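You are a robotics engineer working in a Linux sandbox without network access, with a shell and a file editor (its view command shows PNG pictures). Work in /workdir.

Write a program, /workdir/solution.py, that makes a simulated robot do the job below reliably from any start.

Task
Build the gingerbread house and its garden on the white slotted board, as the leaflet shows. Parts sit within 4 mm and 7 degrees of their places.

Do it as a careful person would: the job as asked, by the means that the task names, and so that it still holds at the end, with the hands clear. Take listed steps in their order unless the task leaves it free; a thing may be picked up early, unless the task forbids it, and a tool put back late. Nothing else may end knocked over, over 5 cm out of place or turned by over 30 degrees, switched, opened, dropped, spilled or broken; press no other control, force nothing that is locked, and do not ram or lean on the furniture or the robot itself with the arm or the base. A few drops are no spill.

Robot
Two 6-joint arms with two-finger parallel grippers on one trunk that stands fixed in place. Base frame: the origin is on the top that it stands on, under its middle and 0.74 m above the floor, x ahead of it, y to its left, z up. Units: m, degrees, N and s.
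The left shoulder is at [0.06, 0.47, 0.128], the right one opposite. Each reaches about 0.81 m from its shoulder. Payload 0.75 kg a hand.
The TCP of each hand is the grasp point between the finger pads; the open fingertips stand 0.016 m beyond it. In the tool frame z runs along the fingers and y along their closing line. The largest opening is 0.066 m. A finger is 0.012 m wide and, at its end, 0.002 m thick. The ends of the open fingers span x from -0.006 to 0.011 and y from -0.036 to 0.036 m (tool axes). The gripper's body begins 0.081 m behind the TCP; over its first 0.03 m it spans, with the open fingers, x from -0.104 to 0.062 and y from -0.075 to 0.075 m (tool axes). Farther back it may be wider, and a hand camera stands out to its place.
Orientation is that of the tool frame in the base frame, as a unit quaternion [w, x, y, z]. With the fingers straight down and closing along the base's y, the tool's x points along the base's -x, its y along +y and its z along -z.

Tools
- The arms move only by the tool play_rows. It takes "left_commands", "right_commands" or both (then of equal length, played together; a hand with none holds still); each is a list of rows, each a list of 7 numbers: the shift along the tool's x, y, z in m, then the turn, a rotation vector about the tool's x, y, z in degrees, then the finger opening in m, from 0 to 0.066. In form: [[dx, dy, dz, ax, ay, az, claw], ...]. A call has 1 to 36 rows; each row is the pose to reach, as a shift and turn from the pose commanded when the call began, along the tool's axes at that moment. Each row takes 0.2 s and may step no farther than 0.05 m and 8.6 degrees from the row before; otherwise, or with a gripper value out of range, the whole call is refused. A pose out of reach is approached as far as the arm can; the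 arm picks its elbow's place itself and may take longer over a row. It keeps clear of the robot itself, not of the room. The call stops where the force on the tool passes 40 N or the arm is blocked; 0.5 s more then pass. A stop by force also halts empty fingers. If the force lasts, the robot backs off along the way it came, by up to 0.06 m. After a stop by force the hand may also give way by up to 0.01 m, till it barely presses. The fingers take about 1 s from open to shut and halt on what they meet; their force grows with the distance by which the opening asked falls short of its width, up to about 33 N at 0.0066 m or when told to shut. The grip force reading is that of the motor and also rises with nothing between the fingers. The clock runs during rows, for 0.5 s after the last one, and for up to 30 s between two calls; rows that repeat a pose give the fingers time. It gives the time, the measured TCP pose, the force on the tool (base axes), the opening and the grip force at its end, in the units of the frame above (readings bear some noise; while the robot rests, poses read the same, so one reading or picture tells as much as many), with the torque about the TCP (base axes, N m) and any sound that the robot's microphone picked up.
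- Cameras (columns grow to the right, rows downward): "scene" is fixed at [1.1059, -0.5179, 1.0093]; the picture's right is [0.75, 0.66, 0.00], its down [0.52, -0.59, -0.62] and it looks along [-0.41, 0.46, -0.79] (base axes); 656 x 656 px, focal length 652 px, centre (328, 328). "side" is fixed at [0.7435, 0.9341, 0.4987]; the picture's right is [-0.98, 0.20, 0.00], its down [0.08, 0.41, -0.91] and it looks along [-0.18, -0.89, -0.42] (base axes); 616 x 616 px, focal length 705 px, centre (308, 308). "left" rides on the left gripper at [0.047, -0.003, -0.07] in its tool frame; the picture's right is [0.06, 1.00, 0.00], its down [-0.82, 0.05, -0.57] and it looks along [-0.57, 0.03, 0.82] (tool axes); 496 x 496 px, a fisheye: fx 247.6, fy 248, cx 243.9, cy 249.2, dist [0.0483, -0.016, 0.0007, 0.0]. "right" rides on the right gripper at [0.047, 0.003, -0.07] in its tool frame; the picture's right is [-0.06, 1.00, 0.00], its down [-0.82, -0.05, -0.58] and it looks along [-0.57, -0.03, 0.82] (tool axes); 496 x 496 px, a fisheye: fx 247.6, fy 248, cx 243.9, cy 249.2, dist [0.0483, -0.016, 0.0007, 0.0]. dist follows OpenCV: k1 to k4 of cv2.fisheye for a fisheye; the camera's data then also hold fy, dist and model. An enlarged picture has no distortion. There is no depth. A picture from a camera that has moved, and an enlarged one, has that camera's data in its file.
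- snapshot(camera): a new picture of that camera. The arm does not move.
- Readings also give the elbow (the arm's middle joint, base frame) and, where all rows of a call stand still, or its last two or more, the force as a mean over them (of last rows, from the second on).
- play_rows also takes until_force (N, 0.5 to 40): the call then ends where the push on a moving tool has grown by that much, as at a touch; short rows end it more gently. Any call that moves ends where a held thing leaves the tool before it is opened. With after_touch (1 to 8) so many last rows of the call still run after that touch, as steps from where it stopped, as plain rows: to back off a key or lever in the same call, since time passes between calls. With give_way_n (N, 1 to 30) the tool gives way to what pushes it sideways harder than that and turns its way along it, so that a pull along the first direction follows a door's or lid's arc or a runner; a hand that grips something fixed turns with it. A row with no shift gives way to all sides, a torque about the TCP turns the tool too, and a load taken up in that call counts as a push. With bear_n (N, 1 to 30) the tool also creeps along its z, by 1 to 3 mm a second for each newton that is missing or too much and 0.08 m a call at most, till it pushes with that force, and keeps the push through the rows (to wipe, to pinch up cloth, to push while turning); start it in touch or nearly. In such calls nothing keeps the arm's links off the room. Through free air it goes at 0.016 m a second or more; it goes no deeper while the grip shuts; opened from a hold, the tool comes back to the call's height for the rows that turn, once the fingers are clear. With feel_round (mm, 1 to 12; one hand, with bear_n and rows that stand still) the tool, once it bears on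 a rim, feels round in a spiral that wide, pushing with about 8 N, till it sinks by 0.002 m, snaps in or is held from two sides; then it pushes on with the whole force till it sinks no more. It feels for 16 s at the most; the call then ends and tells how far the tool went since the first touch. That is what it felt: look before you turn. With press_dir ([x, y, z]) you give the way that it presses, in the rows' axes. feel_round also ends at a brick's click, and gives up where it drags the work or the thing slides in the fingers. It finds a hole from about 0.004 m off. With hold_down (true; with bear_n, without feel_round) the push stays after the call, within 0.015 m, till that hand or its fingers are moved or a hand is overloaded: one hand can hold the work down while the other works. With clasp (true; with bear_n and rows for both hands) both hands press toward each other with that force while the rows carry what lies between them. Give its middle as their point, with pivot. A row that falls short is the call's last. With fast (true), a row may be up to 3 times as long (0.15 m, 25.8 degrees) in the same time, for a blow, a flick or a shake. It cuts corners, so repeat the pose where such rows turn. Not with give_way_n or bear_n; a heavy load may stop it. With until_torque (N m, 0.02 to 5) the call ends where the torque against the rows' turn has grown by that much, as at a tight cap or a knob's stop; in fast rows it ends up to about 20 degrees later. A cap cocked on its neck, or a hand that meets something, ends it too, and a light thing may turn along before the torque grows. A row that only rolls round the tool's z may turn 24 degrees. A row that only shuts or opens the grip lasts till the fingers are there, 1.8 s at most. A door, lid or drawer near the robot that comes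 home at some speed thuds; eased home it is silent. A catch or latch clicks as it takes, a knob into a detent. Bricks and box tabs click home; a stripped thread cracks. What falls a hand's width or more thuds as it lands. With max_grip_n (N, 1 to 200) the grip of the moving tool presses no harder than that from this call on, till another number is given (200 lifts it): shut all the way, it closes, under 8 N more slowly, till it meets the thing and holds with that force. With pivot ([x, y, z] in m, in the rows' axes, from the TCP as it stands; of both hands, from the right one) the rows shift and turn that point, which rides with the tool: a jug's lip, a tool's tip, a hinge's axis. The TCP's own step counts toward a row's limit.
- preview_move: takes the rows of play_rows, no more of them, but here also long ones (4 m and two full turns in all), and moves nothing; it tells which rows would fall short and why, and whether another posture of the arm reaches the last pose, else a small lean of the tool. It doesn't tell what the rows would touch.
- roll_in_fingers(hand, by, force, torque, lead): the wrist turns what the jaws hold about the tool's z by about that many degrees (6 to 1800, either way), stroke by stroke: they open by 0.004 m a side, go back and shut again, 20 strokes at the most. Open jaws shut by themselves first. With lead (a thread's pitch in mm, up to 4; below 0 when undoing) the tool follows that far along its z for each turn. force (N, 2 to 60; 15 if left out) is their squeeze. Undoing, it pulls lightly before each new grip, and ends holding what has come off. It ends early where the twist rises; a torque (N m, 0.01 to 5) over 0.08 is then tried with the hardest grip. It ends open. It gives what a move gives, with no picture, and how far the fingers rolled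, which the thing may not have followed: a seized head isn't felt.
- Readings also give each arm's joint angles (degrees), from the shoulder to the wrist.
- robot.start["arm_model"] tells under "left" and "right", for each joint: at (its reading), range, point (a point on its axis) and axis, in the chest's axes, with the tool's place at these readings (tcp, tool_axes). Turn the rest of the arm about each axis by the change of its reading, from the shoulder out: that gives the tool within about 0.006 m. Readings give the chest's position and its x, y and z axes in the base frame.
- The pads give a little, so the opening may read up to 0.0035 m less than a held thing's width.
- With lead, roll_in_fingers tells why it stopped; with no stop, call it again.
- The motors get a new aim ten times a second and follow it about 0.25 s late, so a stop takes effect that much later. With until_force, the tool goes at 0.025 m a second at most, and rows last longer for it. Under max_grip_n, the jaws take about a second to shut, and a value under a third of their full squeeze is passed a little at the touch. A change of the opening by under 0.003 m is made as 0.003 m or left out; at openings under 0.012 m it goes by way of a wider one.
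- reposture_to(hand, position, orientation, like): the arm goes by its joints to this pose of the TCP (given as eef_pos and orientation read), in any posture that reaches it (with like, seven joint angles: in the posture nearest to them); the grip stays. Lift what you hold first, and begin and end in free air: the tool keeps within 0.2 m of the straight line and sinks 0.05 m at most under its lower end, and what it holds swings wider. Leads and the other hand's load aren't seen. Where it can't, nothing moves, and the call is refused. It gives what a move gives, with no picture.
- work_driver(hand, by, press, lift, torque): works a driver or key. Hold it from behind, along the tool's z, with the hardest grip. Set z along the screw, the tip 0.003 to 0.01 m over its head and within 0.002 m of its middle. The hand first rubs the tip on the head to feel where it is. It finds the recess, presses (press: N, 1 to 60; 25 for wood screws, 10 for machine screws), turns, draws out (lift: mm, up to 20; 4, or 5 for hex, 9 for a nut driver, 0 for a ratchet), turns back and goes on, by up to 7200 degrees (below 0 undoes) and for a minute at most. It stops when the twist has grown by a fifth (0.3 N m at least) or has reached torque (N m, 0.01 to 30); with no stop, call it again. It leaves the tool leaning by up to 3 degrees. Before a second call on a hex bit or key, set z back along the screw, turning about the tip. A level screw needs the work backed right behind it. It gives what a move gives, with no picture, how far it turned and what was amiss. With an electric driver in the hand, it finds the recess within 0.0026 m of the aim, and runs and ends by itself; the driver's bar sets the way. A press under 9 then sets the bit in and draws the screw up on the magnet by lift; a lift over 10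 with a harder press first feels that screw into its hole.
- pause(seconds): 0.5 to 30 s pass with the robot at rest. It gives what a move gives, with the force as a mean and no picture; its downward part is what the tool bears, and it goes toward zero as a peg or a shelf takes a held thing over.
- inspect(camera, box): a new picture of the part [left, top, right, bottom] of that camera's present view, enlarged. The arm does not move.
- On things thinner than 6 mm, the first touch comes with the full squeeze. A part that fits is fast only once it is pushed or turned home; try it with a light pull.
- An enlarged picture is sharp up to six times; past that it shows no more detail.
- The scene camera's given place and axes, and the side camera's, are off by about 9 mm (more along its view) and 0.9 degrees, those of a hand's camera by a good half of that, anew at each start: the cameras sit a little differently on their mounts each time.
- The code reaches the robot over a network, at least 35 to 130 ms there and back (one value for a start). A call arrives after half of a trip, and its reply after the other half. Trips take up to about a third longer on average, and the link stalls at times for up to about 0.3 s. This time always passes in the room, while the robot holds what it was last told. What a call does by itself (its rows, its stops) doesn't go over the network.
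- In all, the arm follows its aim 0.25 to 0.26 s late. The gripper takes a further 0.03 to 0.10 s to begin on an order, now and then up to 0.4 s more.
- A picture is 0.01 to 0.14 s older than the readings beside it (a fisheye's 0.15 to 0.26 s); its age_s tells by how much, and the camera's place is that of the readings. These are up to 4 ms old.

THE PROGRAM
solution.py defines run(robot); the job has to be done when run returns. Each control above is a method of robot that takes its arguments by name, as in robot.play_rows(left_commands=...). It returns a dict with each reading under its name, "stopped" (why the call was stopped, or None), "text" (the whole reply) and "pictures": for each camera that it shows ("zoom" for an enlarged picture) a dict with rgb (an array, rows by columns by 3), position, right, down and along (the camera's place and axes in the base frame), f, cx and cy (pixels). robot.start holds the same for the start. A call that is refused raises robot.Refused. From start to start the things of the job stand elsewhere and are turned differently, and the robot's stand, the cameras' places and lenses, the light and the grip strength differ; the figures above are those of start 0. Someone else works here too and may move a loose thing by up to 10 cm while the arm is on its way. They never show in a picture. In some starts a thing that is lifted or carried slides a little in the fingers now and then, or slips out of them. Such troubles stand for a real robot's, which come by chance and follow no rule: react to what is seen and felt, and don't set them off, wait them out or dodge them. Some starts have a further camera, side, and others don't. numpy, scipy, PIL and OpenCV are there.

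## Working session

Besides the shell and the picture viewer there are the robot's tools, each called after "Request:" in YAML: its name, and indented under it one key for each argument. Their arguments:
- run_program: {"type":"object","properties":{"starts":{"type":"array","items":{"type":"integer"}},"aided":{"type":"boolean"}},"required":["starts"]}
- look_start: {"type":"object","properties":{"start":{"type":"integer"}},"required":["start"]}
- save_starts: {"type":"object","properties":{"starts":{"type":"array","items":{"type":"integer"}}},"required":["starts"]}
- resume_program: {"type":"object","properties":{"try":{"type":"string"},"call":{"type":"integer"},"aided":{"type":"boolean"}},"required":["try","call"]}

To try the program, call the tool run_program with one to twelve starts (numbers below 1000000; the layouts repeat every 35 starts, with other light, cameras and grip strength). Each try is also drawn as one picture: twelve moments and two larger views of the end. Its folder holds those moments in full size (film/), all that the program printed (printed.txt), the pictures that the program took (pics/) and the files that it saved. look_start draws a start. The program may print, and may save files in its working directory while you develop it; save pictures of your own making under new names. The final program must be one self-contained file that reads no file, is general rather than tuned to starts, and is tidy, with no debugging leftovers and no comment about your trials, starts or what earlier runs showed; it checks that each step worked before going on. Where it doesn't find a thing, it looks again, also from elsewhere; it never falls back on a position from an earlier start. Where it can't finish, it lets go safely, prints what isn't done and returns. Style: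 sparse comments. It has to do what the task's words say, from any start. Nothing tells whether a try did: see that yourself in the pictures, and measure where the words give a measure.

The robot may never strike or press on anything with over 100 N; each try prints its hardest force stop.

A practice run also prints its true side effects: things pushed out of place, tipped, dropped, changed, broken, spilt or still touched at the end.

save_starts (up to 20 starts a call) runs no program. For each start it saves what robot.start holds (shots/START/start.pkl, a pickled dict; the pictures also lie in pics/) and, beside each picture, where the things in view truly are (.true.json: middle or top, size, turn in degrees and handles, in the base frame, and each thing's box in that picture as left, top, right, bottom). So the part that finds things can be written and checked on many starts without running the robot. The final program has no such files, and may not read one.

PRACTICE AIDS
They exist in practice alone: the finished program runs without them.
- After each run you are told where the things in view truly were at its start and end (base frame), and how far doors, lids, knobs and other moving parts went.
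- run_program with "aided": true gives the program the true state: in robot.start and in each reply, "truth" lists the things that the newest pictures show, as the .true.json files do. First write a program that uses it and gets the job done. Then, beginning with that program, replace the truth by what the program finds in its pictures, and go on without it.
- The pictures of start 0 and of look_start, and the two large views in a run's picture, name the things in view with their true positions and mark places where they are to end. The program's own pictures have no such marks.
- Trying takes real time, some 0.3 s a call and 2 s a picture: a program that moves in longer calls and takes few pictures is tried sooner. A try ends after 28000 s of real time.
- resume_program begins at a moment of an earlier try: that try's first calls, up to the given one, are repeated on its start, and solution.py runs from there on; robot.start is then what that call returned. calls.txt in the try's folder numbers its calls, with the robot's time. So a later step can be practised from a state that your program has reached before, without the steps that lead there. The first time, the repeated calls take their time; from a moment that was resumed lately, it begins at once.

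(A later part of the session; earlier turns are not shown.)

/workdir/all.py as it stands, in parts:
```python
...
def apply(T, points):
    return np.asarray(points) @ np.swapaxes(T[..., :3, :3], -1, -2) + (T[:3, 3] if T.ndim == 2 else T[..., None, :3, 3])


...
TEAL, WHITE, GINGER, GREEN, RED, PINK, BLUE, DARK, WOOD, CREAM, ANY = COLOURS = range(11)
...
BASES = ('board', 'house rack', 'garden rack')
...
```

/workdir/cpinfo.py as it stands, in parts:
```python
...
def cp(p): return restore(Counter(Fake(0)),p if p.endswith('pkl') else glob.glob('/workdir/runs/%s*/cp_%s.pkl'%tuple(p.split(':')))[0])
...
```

```bash
cd /workdir && cat src/h_push.py src/i_job.py
```

```text
# ---------------------------------------------------------------- sliding the board and the racks

def slid(base, contacts, strokes, steps=10):
    """The poses that a base goes through while each of these points on it is pushed along its stroke."""
    reach = .55 * np.sqrt(4 * np.prod(base.shape.high[:2]))
    centre, yaw, poses = np.tile(base.T[:2, 3], (len(contacts), 1)), np.full(len(contacts), yaw_of(base.T)), []
    for k in range(steps):
        r, d = contacts + strokes * (k + .5) / steps - centre - strokes / steps / 2, strokes / steps
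        v = (reach ** 2 * d + r * np.sum(r * d, 1)[:, None]) / (reach ** 2 + np.sum(r * r, 1))[:, None]
        centre, yaw = centre + v, yaw + (r[:, 0] * v[:, 1] - r[:, 1] * v[:, 0]) / reach ** 2
        poses.append(turn(2, yaw))
        poses[-1][:, :2, 3] = centre
    return np.stack(poses, 1)


def miss(poses, goal):
    turned = wrap(np.arctan2(poses[..., 1, 0], poses[..., 0, 0]) - yaw_of(goal))
    return np.hypot(norm(poses[..., :2, 3] - goal[:2, 3], axis=-1), 150 * turned)


@functools.lru_cache(None)
def nudges(top):
    """Poses of the shut hand that touch a side face of this height, which stands at x = 0 facing -x, and their costs."""
    tips = np.vstack([finger.edges[:, :3] for finger in FINGERS])
    tools, costs = [], []
    for forward, aside, roll in itertools.product((-15, 0, 15, 30, 45), (-35, -18, 0, 18, 35), (0, 90, 180, 270)):
        T = turn(0, rad(aside)) @ turn(1, rad(-forward)) @ turn(2, rad(roll)) @ DOWN
        T = shift(z=top / 2 - 1 - apply(T, tips)[:, 2].min()) @ T
        low = apply(T, tips)
        tools.append(shift(-low[low[:, 2] < top, 0].max(), -apply(T, PAD)[1]) @ T)
        costs.append(((forward - 15) / 30) ** 2 + (aside / 30) ** 2)
    return np.array(tools), np.array(costs)


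class Pusher(Hands):
    """Slides the bases over the table with a fingertip."""

    def strokes(self, base, goal):
        """Straight pushes that bring the base near the goal, best first: cost, contact frame on the base, stroke."""
        half, rows = base.shape.high, []
        far = norm(goal[:2, 3] - base.T[:2, 3])
        for k, along, slant, length in itertools.product(range(4), np.linspace(-.7, .7, 15), range(-27, 28, 3), (.85, 1, 1.15)):
            frame = turn(2, k * np.pi / 2) @ shift(-half[k % 2], along * half[1 - k % 2])
            stroke = (base.T @ frame @ turn(2, rad(slant)))[:2, 0] * max(far, 15) * length
            if stroke @ (goal[:2, 3] - base.T[:2, 3]) > 0:
                rows.append((abs(slant) / 10, frame, stroke))
        costs, frames, strokes = map(np.array, zip(*rows))
        poses = slid(base, (base.T @ frames)[:, :2, 3], strokes)
        costs = costs + miss(poses[:, -1], goal)
        fixed, chosen = self.named('leaflet', *[k for k in BASES if k != base.kind]), []

        def gap(T):
            return min(clearance(base.shape, T, fixed, 8, table=False))

        need = min(gap(base.T[None]) - 3, 4)
        for i in np.argsort(costs)[:600]:
            if costs[i] < miss(base.T, goal) - 3 and all(norm(frames[i, :2, 3] - c[1][:2, 3]) > 5 for c in chosen) and gap(poses[i]) > need:
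                chosen.append((costs[i], frames[i], strokes[i]))
                if len(chosen) == 9:
                    break
        return chosen

    def plan_push(self, base, goal):
        tools, costs = nudges(base.shape.high[2])
        riders = self.riders(base)
        bases = [b for b in self.named(*BASES) if b is not base]
        best = (np.inf,)
        for cost, frame, stroke in self.strokes(base, goal):
            for arm in self.arms.values():
                T = base.T @ frame @ shift(-2) @ tools
                ways = [T @ shift(z=-55)] + [shift(*stroke * k) @ T for k in (0, .35, .7, 1)] + [shift(*stroke, 45) @ T]
                q = arm.joints(np.stack(ways, 1))
                total = cost / 5 + costs + self.whim(len(costs)) + strain(q).max(1) + 20 * (np.ptp(q[..., 5], axis=1) > 3)
                order = np.argsort(total)[:40]
                order = order[total[order] < best[0]]
                if not len(order):
                    continue
                near = room(arm, q[order, :2].reshape(-1, 6), [b for b in riders if b is not base], 0, 12, table=False).reshape(-1, 2).min(1)
                rest = room(arm, q[order].reshape(-1, 6), self.others(*riders, *bases), 0, 12, table=False).reshape(-1, 6).min(1)
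                squeeze = room(arm, q[order, :2].reshape(-1, 6), bases, 0, 12, table=False).reshape(-1, 2).min(1)
                free = np.minimum(near, rest)
                total = total[order] + np.where((free < 3) | (squeeze < -2.5), np.inf, ((12 - free) / 5) ** 2 + ((12 - squeeze) / 5) ** 2)
                if total.min() < best[0]:
                    i = total.argmin()
                    best = total[i], arm, frame, tools[order[i]], stroke, max(1 + squeeze[i] / 2, 2)
        return best

    def push(self, base, arm, frame, tool, stroke, standoff):
        for other in self.arms.values():
            if other is not arm:
                self.withdraw(other)

        def start(gap):
            return base.T @ frame @ shift(-gap) @ tool

        self.travel(arm, arm.joints(start(standoff) @ shift(z=-55)), 0)
        for gap in standoff + np.array([0, 4, -2]):
            arm.move(start(gap) @ shift(z=-35))
            if not self.observe([self.glance(arm)]).sound:
                raise Interrupted('the %s is not to be seen' % base.kind)
            T = start(gap)
            arm.move(T @ shift(z=-20), T @ shift(z=-15), pace=7)
            arm.move(T, pace=5, touching=True)
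            log('  at edge', gap, arm.tool.T[:3, 3] - T[:3, 3], arm.reply[arm.name + '_wrist_force'])  #D
            if apply(arm.tool.T, PAD)[2] < apply(T, PAD)[2] + 4:
                break
        else:
            arm.move(T @ shift(z=-35))
            raise Interrupted('the fingertip does not get down beside the %s' % base.kind)
        T, way = start(0), np.r_[unit(stroke), 0]
        try:
            arm.move(T, pace=4, touching=True, force=4 * way)
            arm.move(shift(*stroke) @ T, pace=9, touching=True, force=8 * way)
            log('  pushed', stroke, arm.tool.T[:3, 3] - T[:3, 3], arm.reply[arm.name + '_wrist_force'])  #D
        finally:
            gone = (apply(arm.tool.T, PAD) - apply(T, PAD))[:2]
            base.T = slid(base, (base.T @ frame)[None, :2, 3], gone[None])[0, -1]
            base.doubt(5, 5, 0, 0, 0, 2.5)
            arm.relax()
            T = shift(*-4 * way) @ arm.tool.T
            arm.move(T, shift(z=20) @ T, shift(z=45) @ T @ shift(z=-10))
            for _ in range(2):
                fit = self.observe([self.glance(arm), self.overview()], base)
                if fit.sound and fit.share(*self.riders(base)) > .55:
                    break
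                base.doubt(20, 20, 0, 0, 0, 8)

    def in_the_way(self, base, goal):
        """The loose parts that the base would run into, and those that may stir when it moves."""
        way = np.array([blend(base.T, goal, k) for k in np.linspace(0, 1, 16)])
        ahead, unsteady = [], []
        for part in self.things:
            if part.parent is None and part.kind not in BASES + ('leaflet',):
                free = clearance(base.shape, way, [part], 30, table=False)
                if free.min() < min(14, free[0] - 4) or free.min() < 4 and not part.shape.ball:
                    ahead.append(part)
                elif free.min() < 4:
                    unsteady.append(part)
            elif part.parent is base and part.kind in LOLLIPOPS and part.T[2, 2] < .9:
                unsteady.append(part)
        return ahead, unsteady

    def stow(self, part):
        """Puts a part on its rack, or else on the table, where it is out of the way and can be taken anew."""
        garden = [kind for kind, _ in STEPS].index(part.kind) in GARDEN
        rack = self.named('garden rack' if garden else 'house rack')[0]
        arm = next((a for a in self.arms.values() if a.held is part), self.arms['left' if garden else 'right'])
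        self.withdraw(self.arms['right' if arm.side > 0 else 'left'])
        if part.kind in TAB:
            seats = np.array(self.seats(rack, part.kind))
            if not len(seats):
                raise Interrupted('there is no room for the %s on its rack' % part.kind)
            self.fetch(arm, part, rack, seats)
            return self.fit_in(arm, rack, seats)
        if not garden:
            seats = np.array([at(x, y, RACK_TOP, a) for x in range(20, 121, 10) for y in range(-120, 121, 10) for a in range(0, 180, 30)])
            free = clearance(part.shape, rack.T @ seats, self.others(part, rack), 25, table=False)
            overhang = (np.abs(apply(seats, part.shape.corners)[..., :2]) - rack.shape.high[:2]).max((1, 2))
            merit = np.where(free > 5, free - .3 * np.maximum(overhang, 0), -np.inf)
            seats = seats[np.argsort(-merit)[:min(120, np.isfinite(merit).sum()):3]]
            if len(seats) and (arm.held or self.plan(arm, part, rack.T @ seats)[0] < 15):
                self.fetch(arm, part, rack, seats)
                return self.lay(arm, rack, seats)
        if arm.held:
            return self.lay(arm, self.table, self.resting_places(arm, part))
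        self.set_aside(arm, part, self.detour(arm, part))

    def slide(self, base, goal, within):
        """Clears the way and pushes the base to the goal."""
        for _ in range(7):
            if miss(base.T, goal) < within:
                return
            far = norm(goal[:2, 3] - base.T[:2, 3])
            ahead, unsteady = self.in_the_way(base, goal)
            for part in dict.fromkeys([arm.held for arm in self.arms.values() if arm.held] + ahead):
                self.stow(part)
            for count in range(int(far / 220) + 1, int(far / 60) + 2):
                cost, *push = self.plan_push(base, blend(base.T, goal, 1 / count))
                if cost < 12:
                    break
            log('PUSH', base.kind, tw(base.T), 'to', tw(goal), cost, push and (push[0].name, push[1][:2, 3], tw(push[2] @ DOWN)[3:], push[3]))  #D
            if cost == np.inf:
                return
            self.push(base, *push)
            for part in unsteady:
                self.lose(part)
            self.hunt(unsteady)


# ---------------------------------------------------------------- the job

class Job(Pusher):
    """Goes through the leaflet's steps. Neither arm reaches the whole board, so the board is slid to each in turn."""

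    def __init__(self, robot):
        super().__init__(robot)
        self.built, self.home, self.benches = {}, {}, {}

    def persist(self, action, *args):
        """Carries an action out; after a trouble it takes stock and tries again."""
        trouble = None
        for self.setbacks in range(7):
            try:
                if trouble:
                    self.recover(trouble)
                return action(*args)
            except Interrupted as error:
                trouble = error
                troubled(self, action, trouble)  #D
        raise Failed(trouble)

    def recover(self, trouble):
        if isinstance(trouble, Missing):
            self.lose(trouble.args[0])
        for arm in self.arms.values():
            if arm.held:
                arm.grip(0)
                if arm.width < 3:
                    self.lose(arm.held)
                    arm.held = None
            self.withdraw(arm)
        self.take_stock()
        for arm in self.arms.values():
            if arm.held and isinstance(trouble, Awkward):
                self.stow(arm.held)

    def take_stock(self, closer=()):
        """Finds what has moved, and strikes off the steps whose parts turn up away from their places."""
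        self.audit(closer)
        self.hunt(self.lost)
        board = self.named('board')[0]
        for i, part in list(self.built.items()):
            far, turned = astray(part, board.T @ STEPS[i][1])
            if part in self.things and (far > 7 or turned > rad(15)):
                log('UNBUILT', part.kind, far, np.degrees(turned))  #D
                del self.built[i]
                continue
            if part in self.lost:
                self.regain(part)
            part.parent, part.rel = board, STEPS[i][1]

    def bench(self, arm, steps):
        """The nearest place for the board at which this arm can do these steps."""
        board, leaflet = self.named('board')[0], self.named('leaflet')
        x0, y0 = board.T[:2, 3]
        best = (np.inf, None)
        for y in arm.side * np.arange(110, 251, 20):
            xs = np.arange(max(425, x0 - .45 * abs(y - y0)), 560, 5)
            for x in xs:
                T = shift(x, y) @ turn(2, yaw_of(board.T))
                way = np.array([blend(board.T, T, k) for k in np.linspace(.3, 1, 8)])
                if clearance(board.shape, way, leaflet, 20, table=False).min() > 12:
                    break
            things, worst = [Body('board', T)] + leaflet + [Body(k, T @ S) for k, S in STEPS], 0
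            for i in steps:
                kind, S = STEPS[i]
                tools, widths, costs = grasps(kind)
                easy = costs < (.45 if kind in LOLLIPOPS else 4)
                stance = Stance(arm, T @ S @ symmetries(kind), tools[easy], widths[easy], things[:i + 1 + len(leaflet)], SUNK.get(kind, 14) + 25)
                worst = max(worst, choose(costs[easy], stance)[0])
                if worst == np.inf:
                    break
            best = min(best, (min(worst, 99) - abs(y) / 1000, T), key=lambda b: b[0])
            if worst < 4.2:
                break
        log('bench', arm.name, best[0], tw(best[1]))  #D
        return best[1]

    def berth(self, arm, rack):
        """Where the rack leaves room for the board at this arm's bench."""
        edge = (apply(self.benches[arm], SHAPES['board'].corners)[:, 1] * arm.side).max()
        dy = arm.side * max(edge + 28 + rack.shape.high[1] - arm.side * rack.T[1, 3], 0)
        x = np.clip(465, rack.T[0, 3] - .4 * abs(dy), rack.T[0, 3] + .2 * abs(dy))
        return at(x, rack.T[1, 3] + dy, 0, np.degrees(yaw_of(rack.T)) * .3)

    def step(self, arm, i):
        board, (kind, seat) = self.named('board')[0], STEPS[i]
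        if miss(board.T, self.benches[arm]) > 35:
            self.slide(board, self.benches[arm], 20)
        self.withdraw(self.arms['left' if arm.side < 0 else 'right'])
        if arm.held and arm.held.kind != kind:
            self.stow(arm.held)
        parts = [p for p in self.named(kind) if p not in self.built.values()]
        if not parts:
            raise Interrupted('no %s is to be found' % kind)
        goals = (board.T @ seat)[None]
        part = arm.held or min(parts, key=lambda p: (p.parent is not board, parts[1:] and self.plan(arm, p, goals)[0]))
        self.fetch(arm, part, board, seat[None])
        seat = self.fit_in(arm, board, seat[None])
        far, turned = astray(part, board.T @ seat)
        if far > (3 if kind == 'roof' else 6) or turned > rad(6 if kind == 'roof' else 12):
            raise Interrupted('the %s is not in its place' % kind)
        part.rel, self.built[i] = seat, part
        checkpoint(self, 'step%d' % i)  #D

    def inspect(self, arm):
        """Looks at the work from two sides and from the fixed camera."""
        board, views = self.named('board')[0], []
        for _ in range(2):
            views += self.peer(arm, apply(board.T, (0, -25, 40)), views)
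        self.withdraw(arm)
        self.take_stock(views)

    def build(self, arm, steps):
        self.persist(self.slide, self.named('board')[0], self.benches[arm], 15)
        if steps is GARDEN:
            self.lanes = []
        checkpoint(self, 'bench_' + arm.name)  #D
        for _ in range(3):
            for i in steps:
                if i not in self.built:
                    self.persist(self.step, arm, i)
            self.persist(self.inspect, arm)
            if all(i in self.built for i in steps):
                return
        raise Failed('parts do not stay in their places')

    def work(self):
        right, left = self.arms['right'], self.arms['left']
        if not self.things:  #D
            self.survey()  #I
            self.home = {b: b.T for b in self.named(*BASES)}  #I
            checkpoint(self, 'survey')  #D
        board, house, garden = [self.named(k)[0] for k in BASES]
        if not self.built:  #D
            self.benches = {right: self.bench(right, BUILDING), left: self.bench(left, GARDEN)}  #I
            berths = {garden: self.berth(left, garden), house: self.berth(right, house)}  #I
            ways = [(rack, rack.T, T) for rack, T in berths.items()] + [(board, T, self.benches[right]) for T in (board.T, self.benches[left])]  #I
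            self.lanes = [Body(base.kind, blend(start, end, k)) for base, start, end in ways for k in (0, .25, .5, .75, 1)]  #I
            for rack, T in berths.items():  #I
                self.persist(self.slide, rack, T, 22)  #I
        if 9 not in self.built and self.lanes:  #D
            self.build(right, BUILDING)  #I
        self.build(left, GARDEN)
        checkpoint(self, 'built')  #D
        for base in (board, house, garden):
            self.persist(self.slide, base, self.home[base], 25)
        for arm in self.arms.values():
            self.persist(self.withdraw, arm)
        log('DONE', [round(float(miss(b.T, self.home[b]))) for b in self.home])  #D
```

```bash
cd /workdir && cat src/z_debug.txt x3.py x4.py build.py sim.py lg.sh
```

```text
import pickle, time as _time, traceback, sys
np.set_printoptions(precision=2, suppress=True, linewidth=250)
_LOG = {'f': None, 'n': 0, 't0': _time.time(), 'robot': None, 'save': True}


def tw(T):
    v = to_twist(T)
    return np.r_[v[:3], np.degrees(v[3:])].round(1)


def log(*a, level=1):
    if _LOG['f'] is None:
        _LOG['f'] = open('log.txt', 'w', buffering=1)
    print('%4d' % (_time.time() - _LOG['t0']), '#' * (level - 1), *['%.2f' % x if isinstance(x, float) else x for x in a], file=_LOG['f'])


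def draw(view, bodies, blockers=None, k=2, crop=None, col=(255, 0, 255), im=None, sp=3):
    if im is None:
        im = cv2.resize(view.rgb[..., ::-1].astype(np.uint8), None, fx=k, fy=k, interpolation=cv2.INTER_CUBIC)
    for b in bodies:
        r = view.edges(b, bodies if blockers is None else blockers, sp / k * 2)
        for u, o in zip(view.project(apply(b.T, r[:, :3])), r[:, 10]):
            cv2.circle(im, tuple(np.round(((u + .5) * k - .5) * 16).astype(int)), 14, col if o else (255, 255, 0), -1, cv2.LINE_AA, 4)
    if crop is not None:
        im = im[crop[1] * k:crop[3] * k, crop[0] * k:crop[2] * k]
    return im


def record(world, views, fit=None):
    """Saves the state of the world with these views."""
    if not _LOG['save']:
        return
    _LOG['n'] += 1
    arms = {n: (a.tool.T, a.width, a.q, a.error.copy()) for n, a in world.arms.items()}
    V = [dict(jpg=cv2.imencode('.png', v.rgb[..., ::-1].astype(np.uint8))[1], f=v.f, c=v.c, dist=v.dist, T=v.camera.T, shade=[(b.T, (FINGERS + PALM + LINKS).index(b.shape), b.margin) for b in v.shade]) for v in views]
    pickle.dump(dict(views=V, things=[(b.kind, b.T) for b in world.things], parents=[world.things.index(b.parent) if b.parent in world.things else -1 for b in world.things], arms=arms), open('rec%03d.pkl' % _LOG['n'], 'wb'))
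    return _LOG['n']


class Counter:
    """Counts the calls, as calls.txt does."""

    def __init__(self, robot, n=0):
        self.robot, self.start, self.Refused, self.n = robot, robot.start, robot.Refused, n

    def __getattr__(self, name):
        def call(**k):
            self.n += 1
            return getattr(self.robot, name)(**k)
        return call


class _P(pickle.Pickler):
    def persistent_id(self, o):
        if isinstance(o, Counter): return ('robot', 0)
        if isinstance(o, Shape): return ('shape', (list(SHAPES.values()) + FINGERS + PALM + LINKS).index(o))
        if isinstance(o, type) and o.__name__ in ('Body', 'Arm', 'View'): return ('class', o.__name__)


def checkpoint(job, name):
    if not _LOG['save']:
        return
    log('CHECKPOINT', name, 'call', job.robot.n, 'cpu %d' % _time.process_time(), 'robot t', max(a.reply.get('t', 0) for a in job.arms.values()))
    job.whole.maps = {}
    state = dict(job.__dict__); whole = state.pop('whole')
    state['lens'] = dict(f=whole.f[0], cx=whole.c[0] + .5, cy=whole.c[1] + .5, size=whole.size)
    replies = {a: a.reply for a in job.arms.values()}
    for a in replies: a.reply = {k: v for k, v in a.reply.items() if k != 'pictures'}
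    _P(open('cp_%s.pkl' % name, 'wb')).dump((job.robot.n, state))


class Abort(Exception):
    pass


def troubled(job, action, trouble):
    log('TROUBLE', action.__name__, repr(trouble)[:300], getattr(trouble.args[0], 'kind', ''), 'call', job.robot.n, 'at', [f.name for f in traceback.extract_tb(trouble.__traceback__)][1:])
    checkpoint(job, 'trouble%d' % job.robot.n)
    _LOG['troubles'] = _LOG.get('troubles', 0) + 1
    if _LOG['troubles'] >= _LOG.get('limit', 99) or job.setbacks >= _LOG.get('row', 99) or _time.time() - _LOG['t0'] > _LOG.get('budget', 1e9):
        raise Abort()


def restore(robot, path):
    class U(pickle.Unpickler):
        def persistent_load(self, i):
            return robot if i[0] == 'robot' else globals()[i[1]] if i[0] == 'class' else (list(SHAPES.values()) + FINGERS + PALM + LINKS)[i[1]]
    robot.n, state = U(open(path, 'rb')).load()
    job = Job.__new__(Job); lens = state.pop('lens'); job.__dict__.update(state)
    job.whole = View(dict(rgb=np.zeros((*lens['size'][::-1], 3)), **lens), job.scene)
    return job
RESUME = None
_LOG.update(limit=5, row=2, budget=2700)


def run(robot):
    try:
        robot = Counter(robot)
        job = restore(robot, RESUME) if RESUME else Job(robot)
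        job.work()
    except Exception:
        log(traceback.format_exc()); print(traceback.format_exc()[-200:])
def run(robot):
    try:
        robot = Counter(robot)
        job = Job(robot)
        job.survey()
        job.home = {b: b.T for b in job.named(*BASES)}
        checkpoint(job, 'survey')
        import resource
        log('LOST', [b.kind for b in job.lost], 'mem', resource.getrusage(resource.RUSAGE_SELF).ru_maxrss // 1024)
    except Exception:
        log(traceback.format_exc()); print(traceback.format_exc()[-200:])
"""build.py [final | tail.py]: writes solution.py"""
import glob,sys,re
src=''.join(open(f).read() for f in sorted(glob.glob('/workdir/src/[a-y]_*.py')))
if sys.argv[1:]==['final']:
    src=''.join(l[4:-5]+'\n' if l.endswith('  #I\n') else l for l in src.splitlines(True) if not l.rstrip().endswith('#D'))
else:
    src+=open('/workdir/src/z_debug.txt').read()
    for f in sys.argv[1:]: src+='\n\n'+open(f).read()
compile(src,'solution.py','exec')
open('/workdir/solution.py','w').write(src)
print(len(src.splitlines()),'lines')
# kinematic dry run: sim.py START | checkpoint.pkl
from dev import *
class Fake:
    class Refused(Exception): pass
    def __init__(s,n): s.start=start(n)
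def perfect(job):
    rows=[0]
    class F:
        sound=True; views=[0,0]
        def share(s,*a,**k): return 1.
        def seen(s,*a,**k): return 99
    job.observe=lambda *a:F(); job.glance=job.overview=job.zoom=lambda *a:None; job.robot.n=0; job.lost=[]
    def lose(p):
        if p.parent is None:
            T=p.T; d=T[:3,2]*[1,1,0]
            if p.kind in LOLLIPOPS: p.T=shift(*apply(T,(0,0,STICK))[:2],BALL)@turn(2,np.arctan2(d[1],d[0]))@turn(1,rad(80.3))@shift(z=-STICK)
            else: p.T=shift(*T[:2,3])@turn(2,yaw_of(T))
    job.lose=lose; job.tell_sides=job.audit=lambda *a:None; job.inspect=job.withdraw; job.persist=lambda f,*a:f(*a)
    for arm in job.arms.values():
        def follow(path,opening=None,touching=False,force=None,arm=arm):
            if not touching:
                c=room(arm,np.array(path),job.others(arm.held),arm.width if opening is None else opening,5,arm.held)[3:]
                if len(c) and c.min()<0: print('      TOUCH %.1f'%c.min(),c.argmin(),len(c),traceback.extract_stack()[-3].name)
            rows[0]+=len(path); arm.locate(np.array(path[-1])); arm.aim=arm.q
            if opening is not None: arm.opening=opening; arm.width=arm.width if arm.held else opening
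        def grip(o,arm=arm,**k): arm.width=o if o else sys._getframe(1).f_locals.get('width',0); arm.opening=o
        arm.follow=follow; arm.grip=grip; arm.in_step=True
    return rows
import dev
_log=dev.log
def _flog(*a,level=1):
    if level==1 and str(a[0])[:2]!='  ' and a[0]!='RESULT' or a[0]=='  detour': _log(*a)
dev.log=_flog; dev.astray=lambda *a:(0,0)
for a in sys.argv[1:]:
    print('=====',a)
    if a.isdigit():
        job=Job(Fake(int(a))); B=job.things=true_world(int(a)); B.append(Body('leaflet',at(min(300,B[0].T[0,3]-160),0)))
        h,g=[job.named(k)[0] for k in RACK_SEATS]
        B+=[Body('roof',h.T@at(90,-70,14,70),h),Body('roof',h.T@at(110,80,14,10),h),Body('chimney',h.T@at(20,-40,14,30),h),Body('blue lollipop',g.T@at(-26,0,5),g),
            Body('red lollipop',g.T@at(0,170,2.7,100)@turn(1,rad(81))),Body('green lollipop',g.T@at(-130,0,2.7,10)@turn(1,rad(-81)))]
        job.home={b:b.T for b in job.named(*BASES)}
    else: job=restore(Counter(Fake(0)),a)
    rows=perfect(job)
    try: job.work()
    except Exception: print(traceback.format_exc()[-700:])
    print('rows',rows,[round(float(miss(b.T,job.home[b]))) for b in job.home])
#!/bin/bash
# lg.sh RUN [regex] [from] [to]
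awk -v a=${3:-0} -v b=${4:-999999} '$1+0>=a && $1+0<=b' /workdir/runs/$1/log.txt | grep -v -E '^ *[0-9]+ #' | grep -E "${2:-.}" | sed -E 's/ +/ /g; s/\[ /[/g; s/ \]/]/g; s/\. / /g; s/\.\]/]/g' | cut -c1-${W:-190}
```

```bash
cd /workdir && for d in runs/018_*; do echo "== $d"; ./lg.sh $(basename $d) 'calibrate|^ *[0-9]+ find|LOST|CHECK|Trace|Error|base ' | W=140 cut -c1-130; done | head -230
```

```text
== runs/018_start107
 12 calibrate right [0.96 0.97 0.96] [44.57 3.78 -74.16]
 24 calibrate left [0.97 0.97 0.96] [52.33 -5.29 -63.83]
 29 base garden rack 0.83 [500.7 276.5 0 0 0 0.7]
 32 base house rack 0.83 [502.1 -335.9 0 0 0 3]
 34 base board 0.97 [465.8 -35 0 0 0 94.4]
 35 base leaflet 0.84 [300.8 -30.5 0 0 0 3.9]
 168 CHECKPOINT survey call 30 cpu 31 robot t 74.50
 168 LOST [] mem 466
== runs/018_start108
 10 calibrate right [0.96 0.98 0.97] [40.82 6.14 -54.31]
 22 calibrate left [0.96 0.97 0.96] [49.13 -4.11 -72.28]
 24 base garden rack 0.68 [470.4 338.6 0 0 0 -0.4]
 26 base house rack 0.70 [475 -306 0 0 0 3.7]
 27 base board 0.90 [486.3 11.3 0 0 0 92.4]
 28 base leaflet 0.71 [276.5 28.6 0 0 0 -1.7]
 105 CHECKPOINT survey call 30 cpu 28 robot t 71.60
 105 LOST [] mem 442
== runs/018_start109
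 13 calibrate right [0.98 0.97 0.98] [43.75 5.76 -71.43]
 25 calibrate left [0.94 0.97 0.94] [42.28 -8.54 -69.42]
 28 base garden rack 0.91 [503.4 266.5 0 0 0 -0.7]
 30 base house rack 0.77 [488 -358.2 0 0 0 -7.7]
 31 base board 0.85 [437.6 -37 0 0 0 86.4]
 33 base leaflet 0.86 [301.2 -77.2 0 0 0 1.3]
 135 CHECKPOINT survey call 30 cpu 30 robot t 77.00
 135 LOST [] mem 466
== runs/018_start110
 14 calibrate right [0.96 0.98 0.96] [45.64 1.81 -66.31]
 23 calibrate left [0.98 0.98 0.97] [39.18 1.09 -59.97]
 26 base garden rack 0.71 [511.9 327.7 0 0 0 -0.3]
 27 base house rack 0.84 [497.6 -269.5 0 0 0 4.5]
 29 base board 0.97 [520.1 37 0 0 0 89.7]
 30 base leaflet 0.88 [281.9 63 0 0 0 -3.5]
 128 CHECKPOINT survey call 30 cpu 31 robot t 75.20
 128 LOST [] mem 447
== runs/018_start114
 12 calibrate right [0.97 0.97 0.97] [47.85 6.21 -71.48]
 21 calibrate left [0.94 0.97 0.94] [49.69 -2.05 -62.45]
 28 base garden rack 0.79 [512.1 332.6 0 0 0 0.1]
 35 base house rack 0.86 [513.6 -264.5 0 0 0 0.6]
 38 base board 0.89 [522.1 41.3 0 0 0 90]
 42 base leaflet 0.92 [298.8 1.2 0 0 0 -16.9]
 192 CHECKPOINT survey call 33 cpu 38 robot t 86.40
 192 LOST [] mem 463
== runs/018_start121
 13 calibrate right [0.83 0.46 0.83] [47.59 8.22 -68.51]
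 14 calibrate right [0.96 0.97 0.96] [51.36 4.21 -79.29]
 24 calibrate left [0.82 0.93 0.83] [50.89 7.75 -71.32]
 25 calibrate left [0.95 0.97 0.95] [54.56 3.55 -81.8]
 28 base garden rack 0.85 [521.8 340.2 0 0 0 -0.8]
 29 base house rack 0.74 [526 -265.5 0 0 0 1.5]
 31 base board 0.92 [538.8 60.4 0 0 0 85.9]
 33 base leaflet 0.86 [296.8 39.8 0 0 0 -1.3]
 147 CHECKPOINT survey call 33 cpu 34 robot t 81.30
 147 LOST [] mem 459
== runs/018_start122
 12 calibrate right [0.97 0.96 0.97] [54.66 -1.01 -74.66]
 24 calibrate left [0.95 0.96 0.94] [47.7 -0.38 -66.64]
 32 base garden rack 0.76 [514 330.4 0 0 0 -0.2]
 37 base house rack 0.70 [510.9 -265.5 0 0 0 -0.4]
 40 base board 0.98 [519.4 37.1 0 0 0 89.9]
 45 base leaflet 0.77 [275.4 29.6 0 0 0 -1.8]
 155 CHECKPOINT survey call 30 cpu 30 robot t 77.20
 155 LOST [] mem 441
== runs/018_start123
 13 calibrate right [0.97 0.97 0.97] [43.84 1.4 -62.22]
 22 calibrate left [0.96 0.96 0.96] [51.51 -0.82 -78.8]
 29 base garden rack 0.70 [465.6 261 0 0 0 0.3]
 35 base house rack 0.88 [466.5 -333.2 0 0 0 0.2]
 38 base board 0.83 [485.5 -20.3 0 0 0 94]
 42 base leaflet 0.78 [283.9 7.7 0 0 0 -6]
 151 CHECKPOINT survey call 30 cpu 29 robot t 72.30
 151 LOST [] mem 444
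== runs/018_start124
 12 calibrate right [0.97 0.97 0.97] [51.27 -0.05 -74.15]
 25 calibrate left [0.97 0.96 0.97] [50.13 -6.77 -78.81]
 29 base garden rack 0.68 [458.4 317.9 0 0 0 -1.3]
 31 base house rack 0.95 [495.1 -304.5 0 0 0 -2.6]
 34 base board 0.87 [450 3.8 0 -0 -0 -166.2]
 37 base leaflet 0.85 [267 46.2 0 0 0 -4.3]
 162 CHECKPOINT survey call 30 cpu 29 robot t 74.50
 162 LOST [] mem 433
== runs/018_start125
 13 calibrate right [0.97 0.97 0.97] [52.43 2.5 -75.74]
 24 calibrate left [0.97 0.97 0.97] [49.86 -4.9 -72.14]
 31 base garden rack 0.74 [508 298.4 0 0 0 -7.5]
 37 base house rack 0.93 [491.7 -274.9 0 0 0 -3.1]
 40 base board 0.94 [497.5 11.1 0 -0 -0 -167.3]
 44 base leaflet 0.89 [294.4 -36.6 0 0 0 -5.7]
 165 CHECKPOINT survey call 30 cpu 32 robot t 78.40
 165 LOST [] mem 446
== runs/018_start127
 13 calibrate right [0.97 0.97 0.97] [46.74 1.63 -74.72]
 23 calibrate left [0.95 0.98 0.95] [46.13 0.72 -68.68]
 26 base garden rack 0.78 [524.9 340.8 0 0 0 3.8]
 30 base house rack 0.74 [514.9 -274.7 0 0 0 1.4]
 32 base board 0.80 [488.9 25.6 0 0 0 9.9]
 35 base leaflet 0.80 [284 -50.7 0 0 0 -6.5]
 169 CHECKPOINT survey call 30 cpu 32 robot t 76.20
 169 LOST [] mem 429
== runs/018_start130
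 12 calibrate right [0.98 0.98 0.97] [40.99 3.74 -69.22]
 25 calibrate left [0.97 0.96 0.97] [46.8 1.27 -70.53]
 30 base garden rack 0.74 [510.3 361.7 0 0 0 0.6]
 33 base house rack 0.80 [503.1 -273.4 0 0 0 3.7]
 34 base board 0.84 [503.6 30.1 0 0 0 86.6]
 36 base leaflet 0.86 [285.8 88.7 0 0 0 9.3]
 170 CHECKPOINT survey call 30 cpu 32 robot t 75.60
 170 LOST [] mem 433
```

```bash
cd /workdir && cat dev.py truth.py show.py crop.py cpinfo.py; ls runs/018_start107
```

```text
import os
os.environ['OMP_NUM_THREADS']=os.environ['OPENBLAS_NUM_THREADS']='1'
import glob,json,pickle,time,sys
_src=''.join(open(f).read() for f in sorted(glob.glob('/workdir/src/[a-y]_*.py')))+open('/workdir/src/z_debug.txt').read()
open('/workdir/all.py','w').write(_src)
exec(compile(_src,'/workdir/all.py','exec'))
_LOG['f']=sys.stdout; _LOG['save']=False
from mont import mont
from truth import truth
def load(f):
    p=json.load(open(f[:-4]+'.json')); p['rgb']=cv2.imread(f)[...,::-1].copy(); return p
def start(s): return pickle.load(open(f'/workdir/shots/{s}/start.pkl','rb'))
def true_world(s):
    T=truth(s); b=[t for t in T if 'board' in t['name']][0]
    board=Body('board',at(b['centre'][0]*1e3,b['centre'][1]*1e3,0,b['yaw'])); B=[board]
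    for rack,(k1,k2) in (('house rack',('door','ridge')),('garden rack',('notched tree','pointed tree'))):
        P=[np.array([t for t in T if k in t['name']][0]['centre'][:2])*1e3 for k in (k1,k2)]
        Q=[dict(RACK_SEATS[rack])[k][:2,3] for k in (k1,k2)]
        yaw=np.arctan2(*(P[1]-P[0])[::-1])-np.arctan2(*(Q[1]-Q[0])[::-1]); R=turn(2,yaw)
        c=(P[0]+P[1])/2-R[:2,:2]@(Q[0]+Q[1])/2
        r=Body(rack,shift(*c)@R); B.append(r)
        B+=[Body(k,r.T@S,r) for k,S in RACK_SEATS[rack] if k in TAB]
    return B
def rpose(r,h):
    q=r[h+'_orientation']; T=shift(*np.array(r[h+'_eef_pos'])*1e3); T[:3,:3]=Rotation.from_quat([*q[1:],q[0]]).as_matrix(); return T
_s=start(0); camera_pose_rel=inv(rpose(_s,'right'))@camera_pose(_s['pictures']['right'])
def rec(run,n):
    d=pickle.load(open(glob.glob(f'/workdir/runs/{run}*/rec%03d.pkl'%n)[0],'rb')); V=[]
    for v in d['views']:
        p=dict(rgb=cv2.imdecode(v['jpg'],1)[...,::-1],f=v['f'][0],fy=v['f'][1],cx=v['c'][0]+.5,cy=v['c'][1]+.5,dist=v['dist'],model='fisheye' if v['dist'] is not None else None)
        S=[Body('arm',T,None,(FINGERS+PALM+LINKS)[i]) for T,i,m in v.get('shade',())]
        for b,x in zip(S,v.get('shade',())): b.margin=x[2]
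        if 'shade' not in v and v['dist'] is not None: S=[Body('arm',v['T']@inv(camera_pose_rel)@shift(y=s*33),None,f) for s,f in zip((1,-1),FINGERS)]
        V.append(View(p,Body('camera',v['T']),S))
    B=[Body(k,T) for k,T in d['things']]; A=[]
    for T,w,*_ in d['arms'].values():
        A+=[Body('finger',T@shift(y=s*w/2),None,f) for s,f in zip((1,-1),FINGERS)]+[Body('palm',T,None,p) for p in PALM[1:]]
    return V,B,A,d
import json,glob,numpy as np
def truth(s):
    T={}
    for f in sorted(glob.glob(f'/workdir/shots/{s}/pics/*.true.json')):
        for t in json.load(open(f))['things']: T[(t['name'],tuple(t['centre']))]=t
    return list(T.values())
# show.py RUN size N[:view] ... : overlays of recorded fits
from dev import *
ims=[]; size=int(sys.argv[2])
for a in sys.argv[3:]:
    raw=a.endswith('r'); a=a.rstrip('r'); run=sys.argv[1]
    if '/' in a: run,a=a.split('/')
    V,B,A,d=rec(run,int(a.split(':')[0]))
    for v in (V if ':' not in a else [V[int(a.split(':')[1])]]):
        im=draw(v,[] if raw else B+[],B+(A if not v.shade else []),sp=5); cv2.putText(im,a,(8,40),0,1.3,(0,255,255),3); ims.append(im)
mont(ims,min(len(ims),1980//size),'v/a.png',size)
# crop.py RUN kind size_mm N[:view][r] ... : overlays cropped round a thing (kind or x,y,z)
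from dev import *
ims=[]; kind=sys.argv[2]; mm=float(sys.argv[3]); S=int(os.environ.get('S',400))
for a in sys.argv[4:]:
    raw=a.endswith('r'); a=a.rstrip('r'); run=sys.argv[1]
    if '/' in a: run,a=a.split('/')
    V,B,A,d=rec(run,int(a.split(':')[0]))
    c=np.array(eval(kind),float) if ',' in kind else [b for b in B if b.kind==kind.split('#')[0]][int((kind+'#0').split('#')[1])].centre
    for v in (V if ':' not in a else [V[int(a.split(':')[1])]]):
        u=v.project(c); h=mm/2*v.f[0]/norm(c-v.camera.T[:3,3]); k=S/2/h
        M=np.array([[k,0,S/2-k*u[0]],[0,k,S/2-k*u[1]]]); im=cv2.warpAffine(v.rgb[...,::-1].astype(np.uint8),M,(S,S),flags=cv2.INTER_CUBIC)
        for b in [] if raw else B:
            r=v.edges(b,B,6/k)
            for w,o in zip(v.project(apply(b.T,r[:,:3])),r[:,10]): cv2.circle(im,tuple(np.round((M@[*w,1])*16).astype(int)),16,(255,0,255) if o else (255,255,0),-1,cv2.LINE_AA,4)
        cv2.putText(im,a,(6,24),0,.8,(0,255,255),2); ims.append(im)
n=min(len(ims),1600//S); ims+=[ims[0]*0]*(-len(ims)%n)
cv2.imwrite('v/a.png',np.vstack([np.hstack(ims[i:i+n]) for i in range(0,len(ims),n)]))
from dev import *
class Fake:
    class Refused(Exception): pass
    def __init__(s,n): s.start=start(n)
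def cp(p): return restore(Counter(Fake(0)),p if p.endswith('pkl') else glob.glob('/workdir/runs/%s*/cp_%s.pkl'%tuple(p.split(':')))[0])
if __name__=='__main__':
  for p in sys.argv[1:]:
    job=cp(p)
    for b in job.things: print('%-15s'%b.kind,b.centre,'yaw %.1f tilt %.1f'%(np.degrees(yaw_of(b.T)),np.degrees(np.arccos(np.clip(b.T[2,2],-1,1)))),b.parent and b.parent.kind)
    for a in job.arms.values(): print(a.name,np.degrees(a.error[:6]),a.error[6:9],np.degrees(a.error[9:11]),a.error[11:16],np.degrees(a.error[16:]))
calls.txt
cp_survey.pkl
film
film.png
log.txt
pics
printed.txt
rec001.pkl
rec002.pkl
rec003.pkl
rec004.pkl
rec005.pkl
rec006.pkl
rec007.pkl
rec008.pkl
solution.py
```

```bash
cd /workdir && for d in runs/018_*; do echo "== $d"; ./lg.sh $(basename $d) '[0-9] +find' | cut -c1-110; done
```

```text
== runs/018_start107
 82 find blue lollipop 1.34 [420.6 163.2 20.5 122.2 40.3 -103.3] 101.27
 93 find red lollipop 1.22 [482.6 152.3 5 100.6 44 -120.1] 83.68
 100 find green lollipop 1.31 [619.8 291 19.7 -58.3 85.5 42.3] 100.10
 131 find roof 1.20 [627.4 -226.5 14.6 -0.8 -0.3 3.3] 0.80
 143 find roof 1.30 [640.2 -471.5 15 -0.2 0.2 105.7] 0.27
 152 find chimney 1.15 [536.2 -366.5 14.6 -3.2 -2.3 51] 3.81
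== runs/018_start108
 51 find blue lollipop 1.22 [309 431.2 3.3 -56.6 72 72.6] 83.78
 55 find red lollipop 1.16 [574.6 427.8 16.9 -125.5 21 110.5] 97.38
 56 find green lollipop 1.26 [466.6 233.9 4.3 0.8 -0.8 89.3] 1.06
 86 find roof 1.44 [625.2 -399.8 15.4 -0.2 0.2 -93.7] 0.29
 90 find roof 1.35 [616.9 -241.9 15 -0 0 -46] 0.04
 95 find chimney 1.13 [494.8 -378 16 3.2 -8 -144.2] 6.54
== runs/018_start109
 61 find blue lollipop 1.42 [622.2 418.4 2.5 47.2 71.3 -52.3] 81.78
 65 find red lollipop 0.98 [519.8 164.4 22.4 127.2 33.5 -101.3] 103.68
 71 find green lollipop 1.25 [412.4 283.3 15.1 93 55 -88.7] 93.06
 106 find roof 1.21 [599.2 -432.3 14.7 0.1 0.3 156.9] 0.24
 118 find roof 1.24 [645.7 -275.2 14.4 -0.4 13.8 -13.7] 13.77
 129 find chimney 1.13 [594.4 -341.5 14.4 1.3 -3.3 -175] 2.31
== runs/018_start110
 54 find blue lollipop 1.28 [629.9 176.4 2.8 -35.5 74.4 45.1] 79.80
 60 find red lollipop 1.30 [413.9 323.4 5 97.2 42.1 -107.6] 85.58
 67 find green lollipop 1.23 [417.6 186.1 1.4 -77.1 44 84.3] 78.95
 100 find roof 1.27 [649.4 -417.9 12.4 8.7 -5.3 71.2] 9.53
 110 find roof 1.05 [596.9 -192.7 15.1 -0.1 -0 -85.3] 0.08
 122 find chimney 1.04 [604 -289.1 15 -0.1 -7 35.2] 6.86
== runs/018_start114
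 70 find blue lollipop 1.39 [441.1 235 31.5 113.2 58.1 -68.3] 114.08
 87 find red lollipop 1.19 [519 455.1 3.5 -104.7 -8.7 118.6] 81.25
 100 find green lollipop 1.18 [391.4 480.4 1.4 74 46.4 -77.3] 79.17
 149 find roof 1.18 [641.7 -308.4 14.9 -0.3 -0.4 176.8] 0.32
 153 find roof 1.30 [651.6 -175 14.6 -0 -0.7 146.4] 0.52
 157 find chimney 0.54 [694.6 -208.7 22.8 14.7 -6.9 -155.4] 11.68
 182 find chimney 1.02 [381.1 -403 12.4 -118.4 -15.3 124.5] 87.40
== runs/018_start121
 58 find blue lollipop 1.36 [387.1 432.4 1.2 -52 64.8 46.8] 80.22
 64 find red lollipop 1.34 [540.3 456 22.5 -127.6 37.4 101.3] 104.45
 71 find green lollipop 1.38 [645.3 219.2 3 -64.8 60.5 72.5] 81.27
 100 find roof 1.24 [647.6 -145 15 -0.4 -0.3 2.2] 0.54
 108 find roof 1.25 [641.8 -352.9 15 -0 -0.3 -109.1] 0.24
 120 find chimney 0.43 [657.6 -317.7 14.8 -11.7 1.7 -128.6] 9.49
 143 find chimney 0.79 [457.2 -206.8 14.7 -0.4 0.2 -89.1] 0.38
== runs/018_start122
 67 find blue lollipop 1.29 [402.7 150.5 2.3 -67.6 62 84.7] 81.23
 74 find red lollipop 1.17 [432.7 467.7 3.2 8.1 80.3 -15.7] 80.44
 88 find green lollipop 1.29 [416.5 450.4 21.9 100.7 64.8 -81.7] 103.94
 116 find roof 1.39 [627.4 -423.9 12.6 8 -8.9 93.8] 10.70
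 121 find roof 1.25 [598 -193.9 15.1 0 -0 -79.8] 0.05
 126 find chimney 0.96 [517.6 -427.7 -0.3 -3.1 -0.7 1.1] 3.16
== runs/018_start123
 68 find blue lollipop 1.33 [444.9 374.9 19.4 -97.1 58.5 79.6] 99.92
 85 find red lollipop 0.99 [528.5 419.2 4.7 115 7 -128.1] 83.67
 88 find green lollipop 1.40 [450 194.2 4.4 -2.1 0.3 90.2] 1.93
 122 find roof 1.40 [580.6 -422.8 14 0.2 0.5 131.6] 0.45
 127 find roof 1.35 [619.4 -228.9 11.5 15.9 14.7 94.4] 19.25
 131 find chimney 1.17 [324.5 -434.9 10.1 -112.4 9.2 121.4] 84.92
== runs/018_start124
 69 find blue lollipop 1.23 [391.7 193.5 28.9 -130.2 37.2 84.7] 113.15
 82 find red lollipop 1.39 [480.8 392.7 21.5 -116 42.4 87.3] 104.60
 96 find green lollipop 1.41 [440.1 195.2 29.4 68.8 95.1 -43.8] 112.59
 119 find roof 1.36 [607.8 -251.5 14.4 -0.1 -0.1 87.5] 0.10
 131 find roof 1.37 [592.6 -463.4 14.5 -0.2 -0.2 -111.2] 0.27
 144 find chimney 1.07 [531.1 -369.2 14.3 1.6 -3.4 -3.5] 3.73
== runs/018_start125
 70 find blue lollipop 1.32 [413.4 364.7 21.1 -112.3 61 100.3] 102.06
 87 find red lollipop 1.31 [416.6 455.6 28.6 -3.2 111.5 0.9] 111.52
 100 find green lollipop 1.35 [363.7 236.1 29.4 44.6 106.4 -35.2] 112.36
 142 find roof 1.28 [618.3 -350.4 13.2 1 0.1 -159.3] 0.74
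 147 find roof 1.25 [590 -192.9 12.1 0.5 0.2 -93.1] 0.47
 151 find chimney 1.13 [507.7 -310.1 12.8 -2.8 4.4 -88.9] 4.65
== runs/018_start127
 75 find blue lollipop 1.25 [415.9 434.3 24.5 -47.7 98.4 33.2] 107.02
 93 find red lollipop 1.09 [492.6 414.3 4.5 -0.9 -1.7 93.6] 1.72
 100 find green lollipop 1.36 [491.8 216.1 5.3 106.5 -0.6 -113] 84.10
 132 find roof 1.27 [627.5 -198.5 14.6 -0.2 0.1 36.6] 0.22
 144 find roof 1.18 [660.3 -401.1 13.7 0.3 12.4 -4.4] 12.37
 155 find chimney 1.21 [525.7 -312.4 14.5 -2.1 0.2 -30.3] 2.07
== runs/018_start130
 79 find blue lollipop 1.39 [391.8 235.7 2.3 6.3 80.7 -9.4] 80.87
 93 find red lollipop 1.40 [628.8 323.9 4.9 -56 69.4 60] 83.99
 101 find green lollipop 1.30 [405.1 306.2 2.6 88.3 38 -96.5] 81.81
 133 find roof 1.26 [648.5 -278.2 13.2 16.6 14.4 111.2] 18.64
 145 find roof 1.39 [628.2 -413.8 15.1 18 2.5 -8.5] 18.17
 155 find chimney 0.96 [663.8 -165.7 13.6 60.3 78.8 77.4] 89.17
```

```bash
cd /workdir && (for d in runs/018_start{107,108,109,110,114,121}; do python3 sim.py $d/cp_survey.pkl; done > v/simA.txt 2>&1 &) ; (for d in runs/018_start{122,123,124,125,127,130}; do python3 sim.py $d/cp_survey.pkl; done > v/simB.txt 2>&1) ; sleep 20; grep -E '=====|rows|Error|Interrupted|Awkward|Failed|TOUCH|ASIDE|inf' v/simA.txt v/simB.txt -h | sed -E 's/ +/ /g' | cut -c1-150
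```

```text
===== runs/018_start107/cp_survey.pkl
 35 ASIDE blue lollipop inf [250. 240. 7.33] tilt 10.00
 raise Interrupted('the %s cannot be set aside' % part.kind)
dev.Interrupted: the blue lollipop cannot be set aside
rows [1379] [194, 169, 161]
===== runs/018_start108/cp_survey.pkl
 22 ASIDE red lollipop inf [250. 290. 7.33] tilt 10.00
 raise Interrupted('the %s cannot be set aside' % part.kind)
dev.Interrupted: the red lollipop cannot be set aside
rows [0] [0, 0, 0]
===== runs/018_start109/cp_survey.pkl
 40 ASIDE red lollipop 4.63 [260. 220. 7.33] tilt 80.00
 43 ASIDE green lollipop 5.22 [260. 300. 7.33] tilt 80.00
 56 detour inf 12.57
 56 ASIDE blue lollipop 12.57 [600. 320. 7.33] tilt 90.00
 58 FETCH blue lollipop inf [-0.35 0. 49.53] tilt 10.00
 raise Interrupted('the %s cannot be brought to its place' % part.kind)
dev.Interrupted: the blue lollipop cannot be brought to its place
rows [2407] [231, 154, 240]
===== runs/018_start110/cp_survey.pkl
 20 ASIDE red lollipop 6.47 [280. 340. 7.33] tilt 80.00
 23 ASIDE green lollipop 12.54 [290. 520. 7.33] tilt 80.00
 44 detour inf 17.14
 44 ASIDE blue lollipop 17.14 [600. 340. 7.33] tilt 100.00
 46 FETCH blue lollipop inf [-0.35 0. 49.53] tilt 10.00
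 raise Interrupted('the %s cannot be brought to its place' % part.kind)
dev.Interrupted: the blue lollipop cannot be brought to its place
rows [2209] [199, 205, 216]
===== runs/018_start114/cp_survey.pkl
 22 ASIDE red lollipop inf [300. 340. 7.33] tilt 10.00
 raise Interrupted('the %s cannot be set aside' % part.kind)
dev.Interrupted: the red lollipop cannot be set aside
rows [0] [0, 0, 0]
===== runs/018_start121/cp_survey.pkl
 22 ASIDE blue lollipop 6.59 [290. 320. 7.33] tilt 80.00
 25 ASIDE red lollipop inf [290. 400. 7.33] tilt 10.00
 raise Interrupted('the %s cannot be set aside' % part.kind)
dev.Interrupted: the red lollipop cannot be set aside
rows [85] [0, 0, 0]
===== runs/018_start122/cp_survey.pkl
 21 ASIDE red lollipop inf [270. 300. 7.33] tilt 10.00
 raise Interrupted('the %s cannot be set aside' % part.kind)
dev.Interrupted: the red lollipop cannot be set aside
rows [0] [0, 0, 0]
===== runs/018_start123/cp_survey.pkl
 20 ASIDE blue lollipop 7.17 [290. 380. 7.33] tilt 70.00
 23 ASIDE red lollipop 10.92 [300. 460. 7.33] tilt 80.00
 26 ASIDE chimney 4.74 [ 260. -280. 12.] tilt 90.00
 37 detour inf 3.55
 37 ASIDE chimney 3.55 [ 260. -280. 12.] tilt 80.00
 38 FETCH chimney inf [ 0. 0. 18.] tilt 100.00
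 raise Interrupted('the %s cannot be brought to its place' % part.kind)
dev.Interrupted: the chimney cannot be brought to its place
rows [1559] [209, 156, 175]
===== runs/018_start124/cp_survey.pkl
 11 ASIDE red lollipop 7.11 [280. 310. 7.33] tilt 80.00
 29 ASIDE blue lollipop 5.90 [290. 400. 7.33] tilt 70.00
 32 ASIDE green lollipop 6.32 [290. 520. 7.33] tilt 70.00
rows [3350] [4, 3, 5]
===== runs/018_start125/cp_survey.pkl
 15 ASIDE blue lollipop 7.74 [250. 270. 7.33] tilt 90.00
 17 ASIDE red lollipop inf [290. 360. 7.33] tilt 10.00
 raise Interrupted('the %s cannot be set aside' % part.kind)
dev.Interrupted: the red lollipop cannot be set aside
rows [73] [0, 0, 0]
===== runs/018_start127/cp_survey.pkl
 25 ASIDE blue lollipop inf [300. 340. 7.33] tilt 10.00
 raise Interrupted('the %s cannot be set aside' % part.kind)
dev.Interrupted: the blue lollipop cannot be set aside
rows [0] [0, 0, 0]
===== runs/018_start130/cp_survey.pkl
 22 ASIDE green lollipop 6.72 [290. 300. 7.33] tilt 80.00
 36 detour inf inf
 36 FETCH chimney inf [ 0. 0. 18.] tilt 100.00
 raise Interrupted('the %s cannot be brought to its place' % part.kind)
dev.Interrupted: the chimney cannot be brought to its place
rows [1358] [151, 186, 192]
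```

```bash
cd /workdir && cat > t28.py <<'E'
from cpinfo import *
ims=[]
for s in sys.argv[1:]:
    job=cp('018_start%s:survey'%s)
    S=1.0; im=np.full((600,520,3),255,np.uint8)
    def P(p): return np.c_[(p[:,0]-220)*S,(600-p[:,1])*S]
    for b in job.things:
        for pts,c in b.shape.pieces:
            h=cv2.convexHull(P(apply(b.T,pts)).round().astype(np.int32))
            col={TEAL:(200,200,120),WHITE:(170,170,170),GINGER:(30,90,160),GREEN:(0,160,0),RED:(0,0,220),BLUE:(220,80,0)}.get(c,(90,90,90))
            if b.kind in BASES+('leaflet',): cv2.polylines(im,[h],True,col,1)
            else: cv2.fillConvexPoly(im,h,col)
    cv2.putText(im,s,(8,30),0,1,(0,0,0),2); ims.append(im[:520])
ims+=[ims[0]*0]*(-len(ims)%4)
cv2.imwrite('v/a.png',cv2.resize(np.vstack([np.hstack(ims[i:i+4]) for i in range(0,len(ims),4)]),None,fx=.9,fy=.9,interpolation=cv2.INTER_AREA))
E
python3 t28.py 107 108 109 110 114 121 122 123 124 125 127 130
```

```text
(no output)
```

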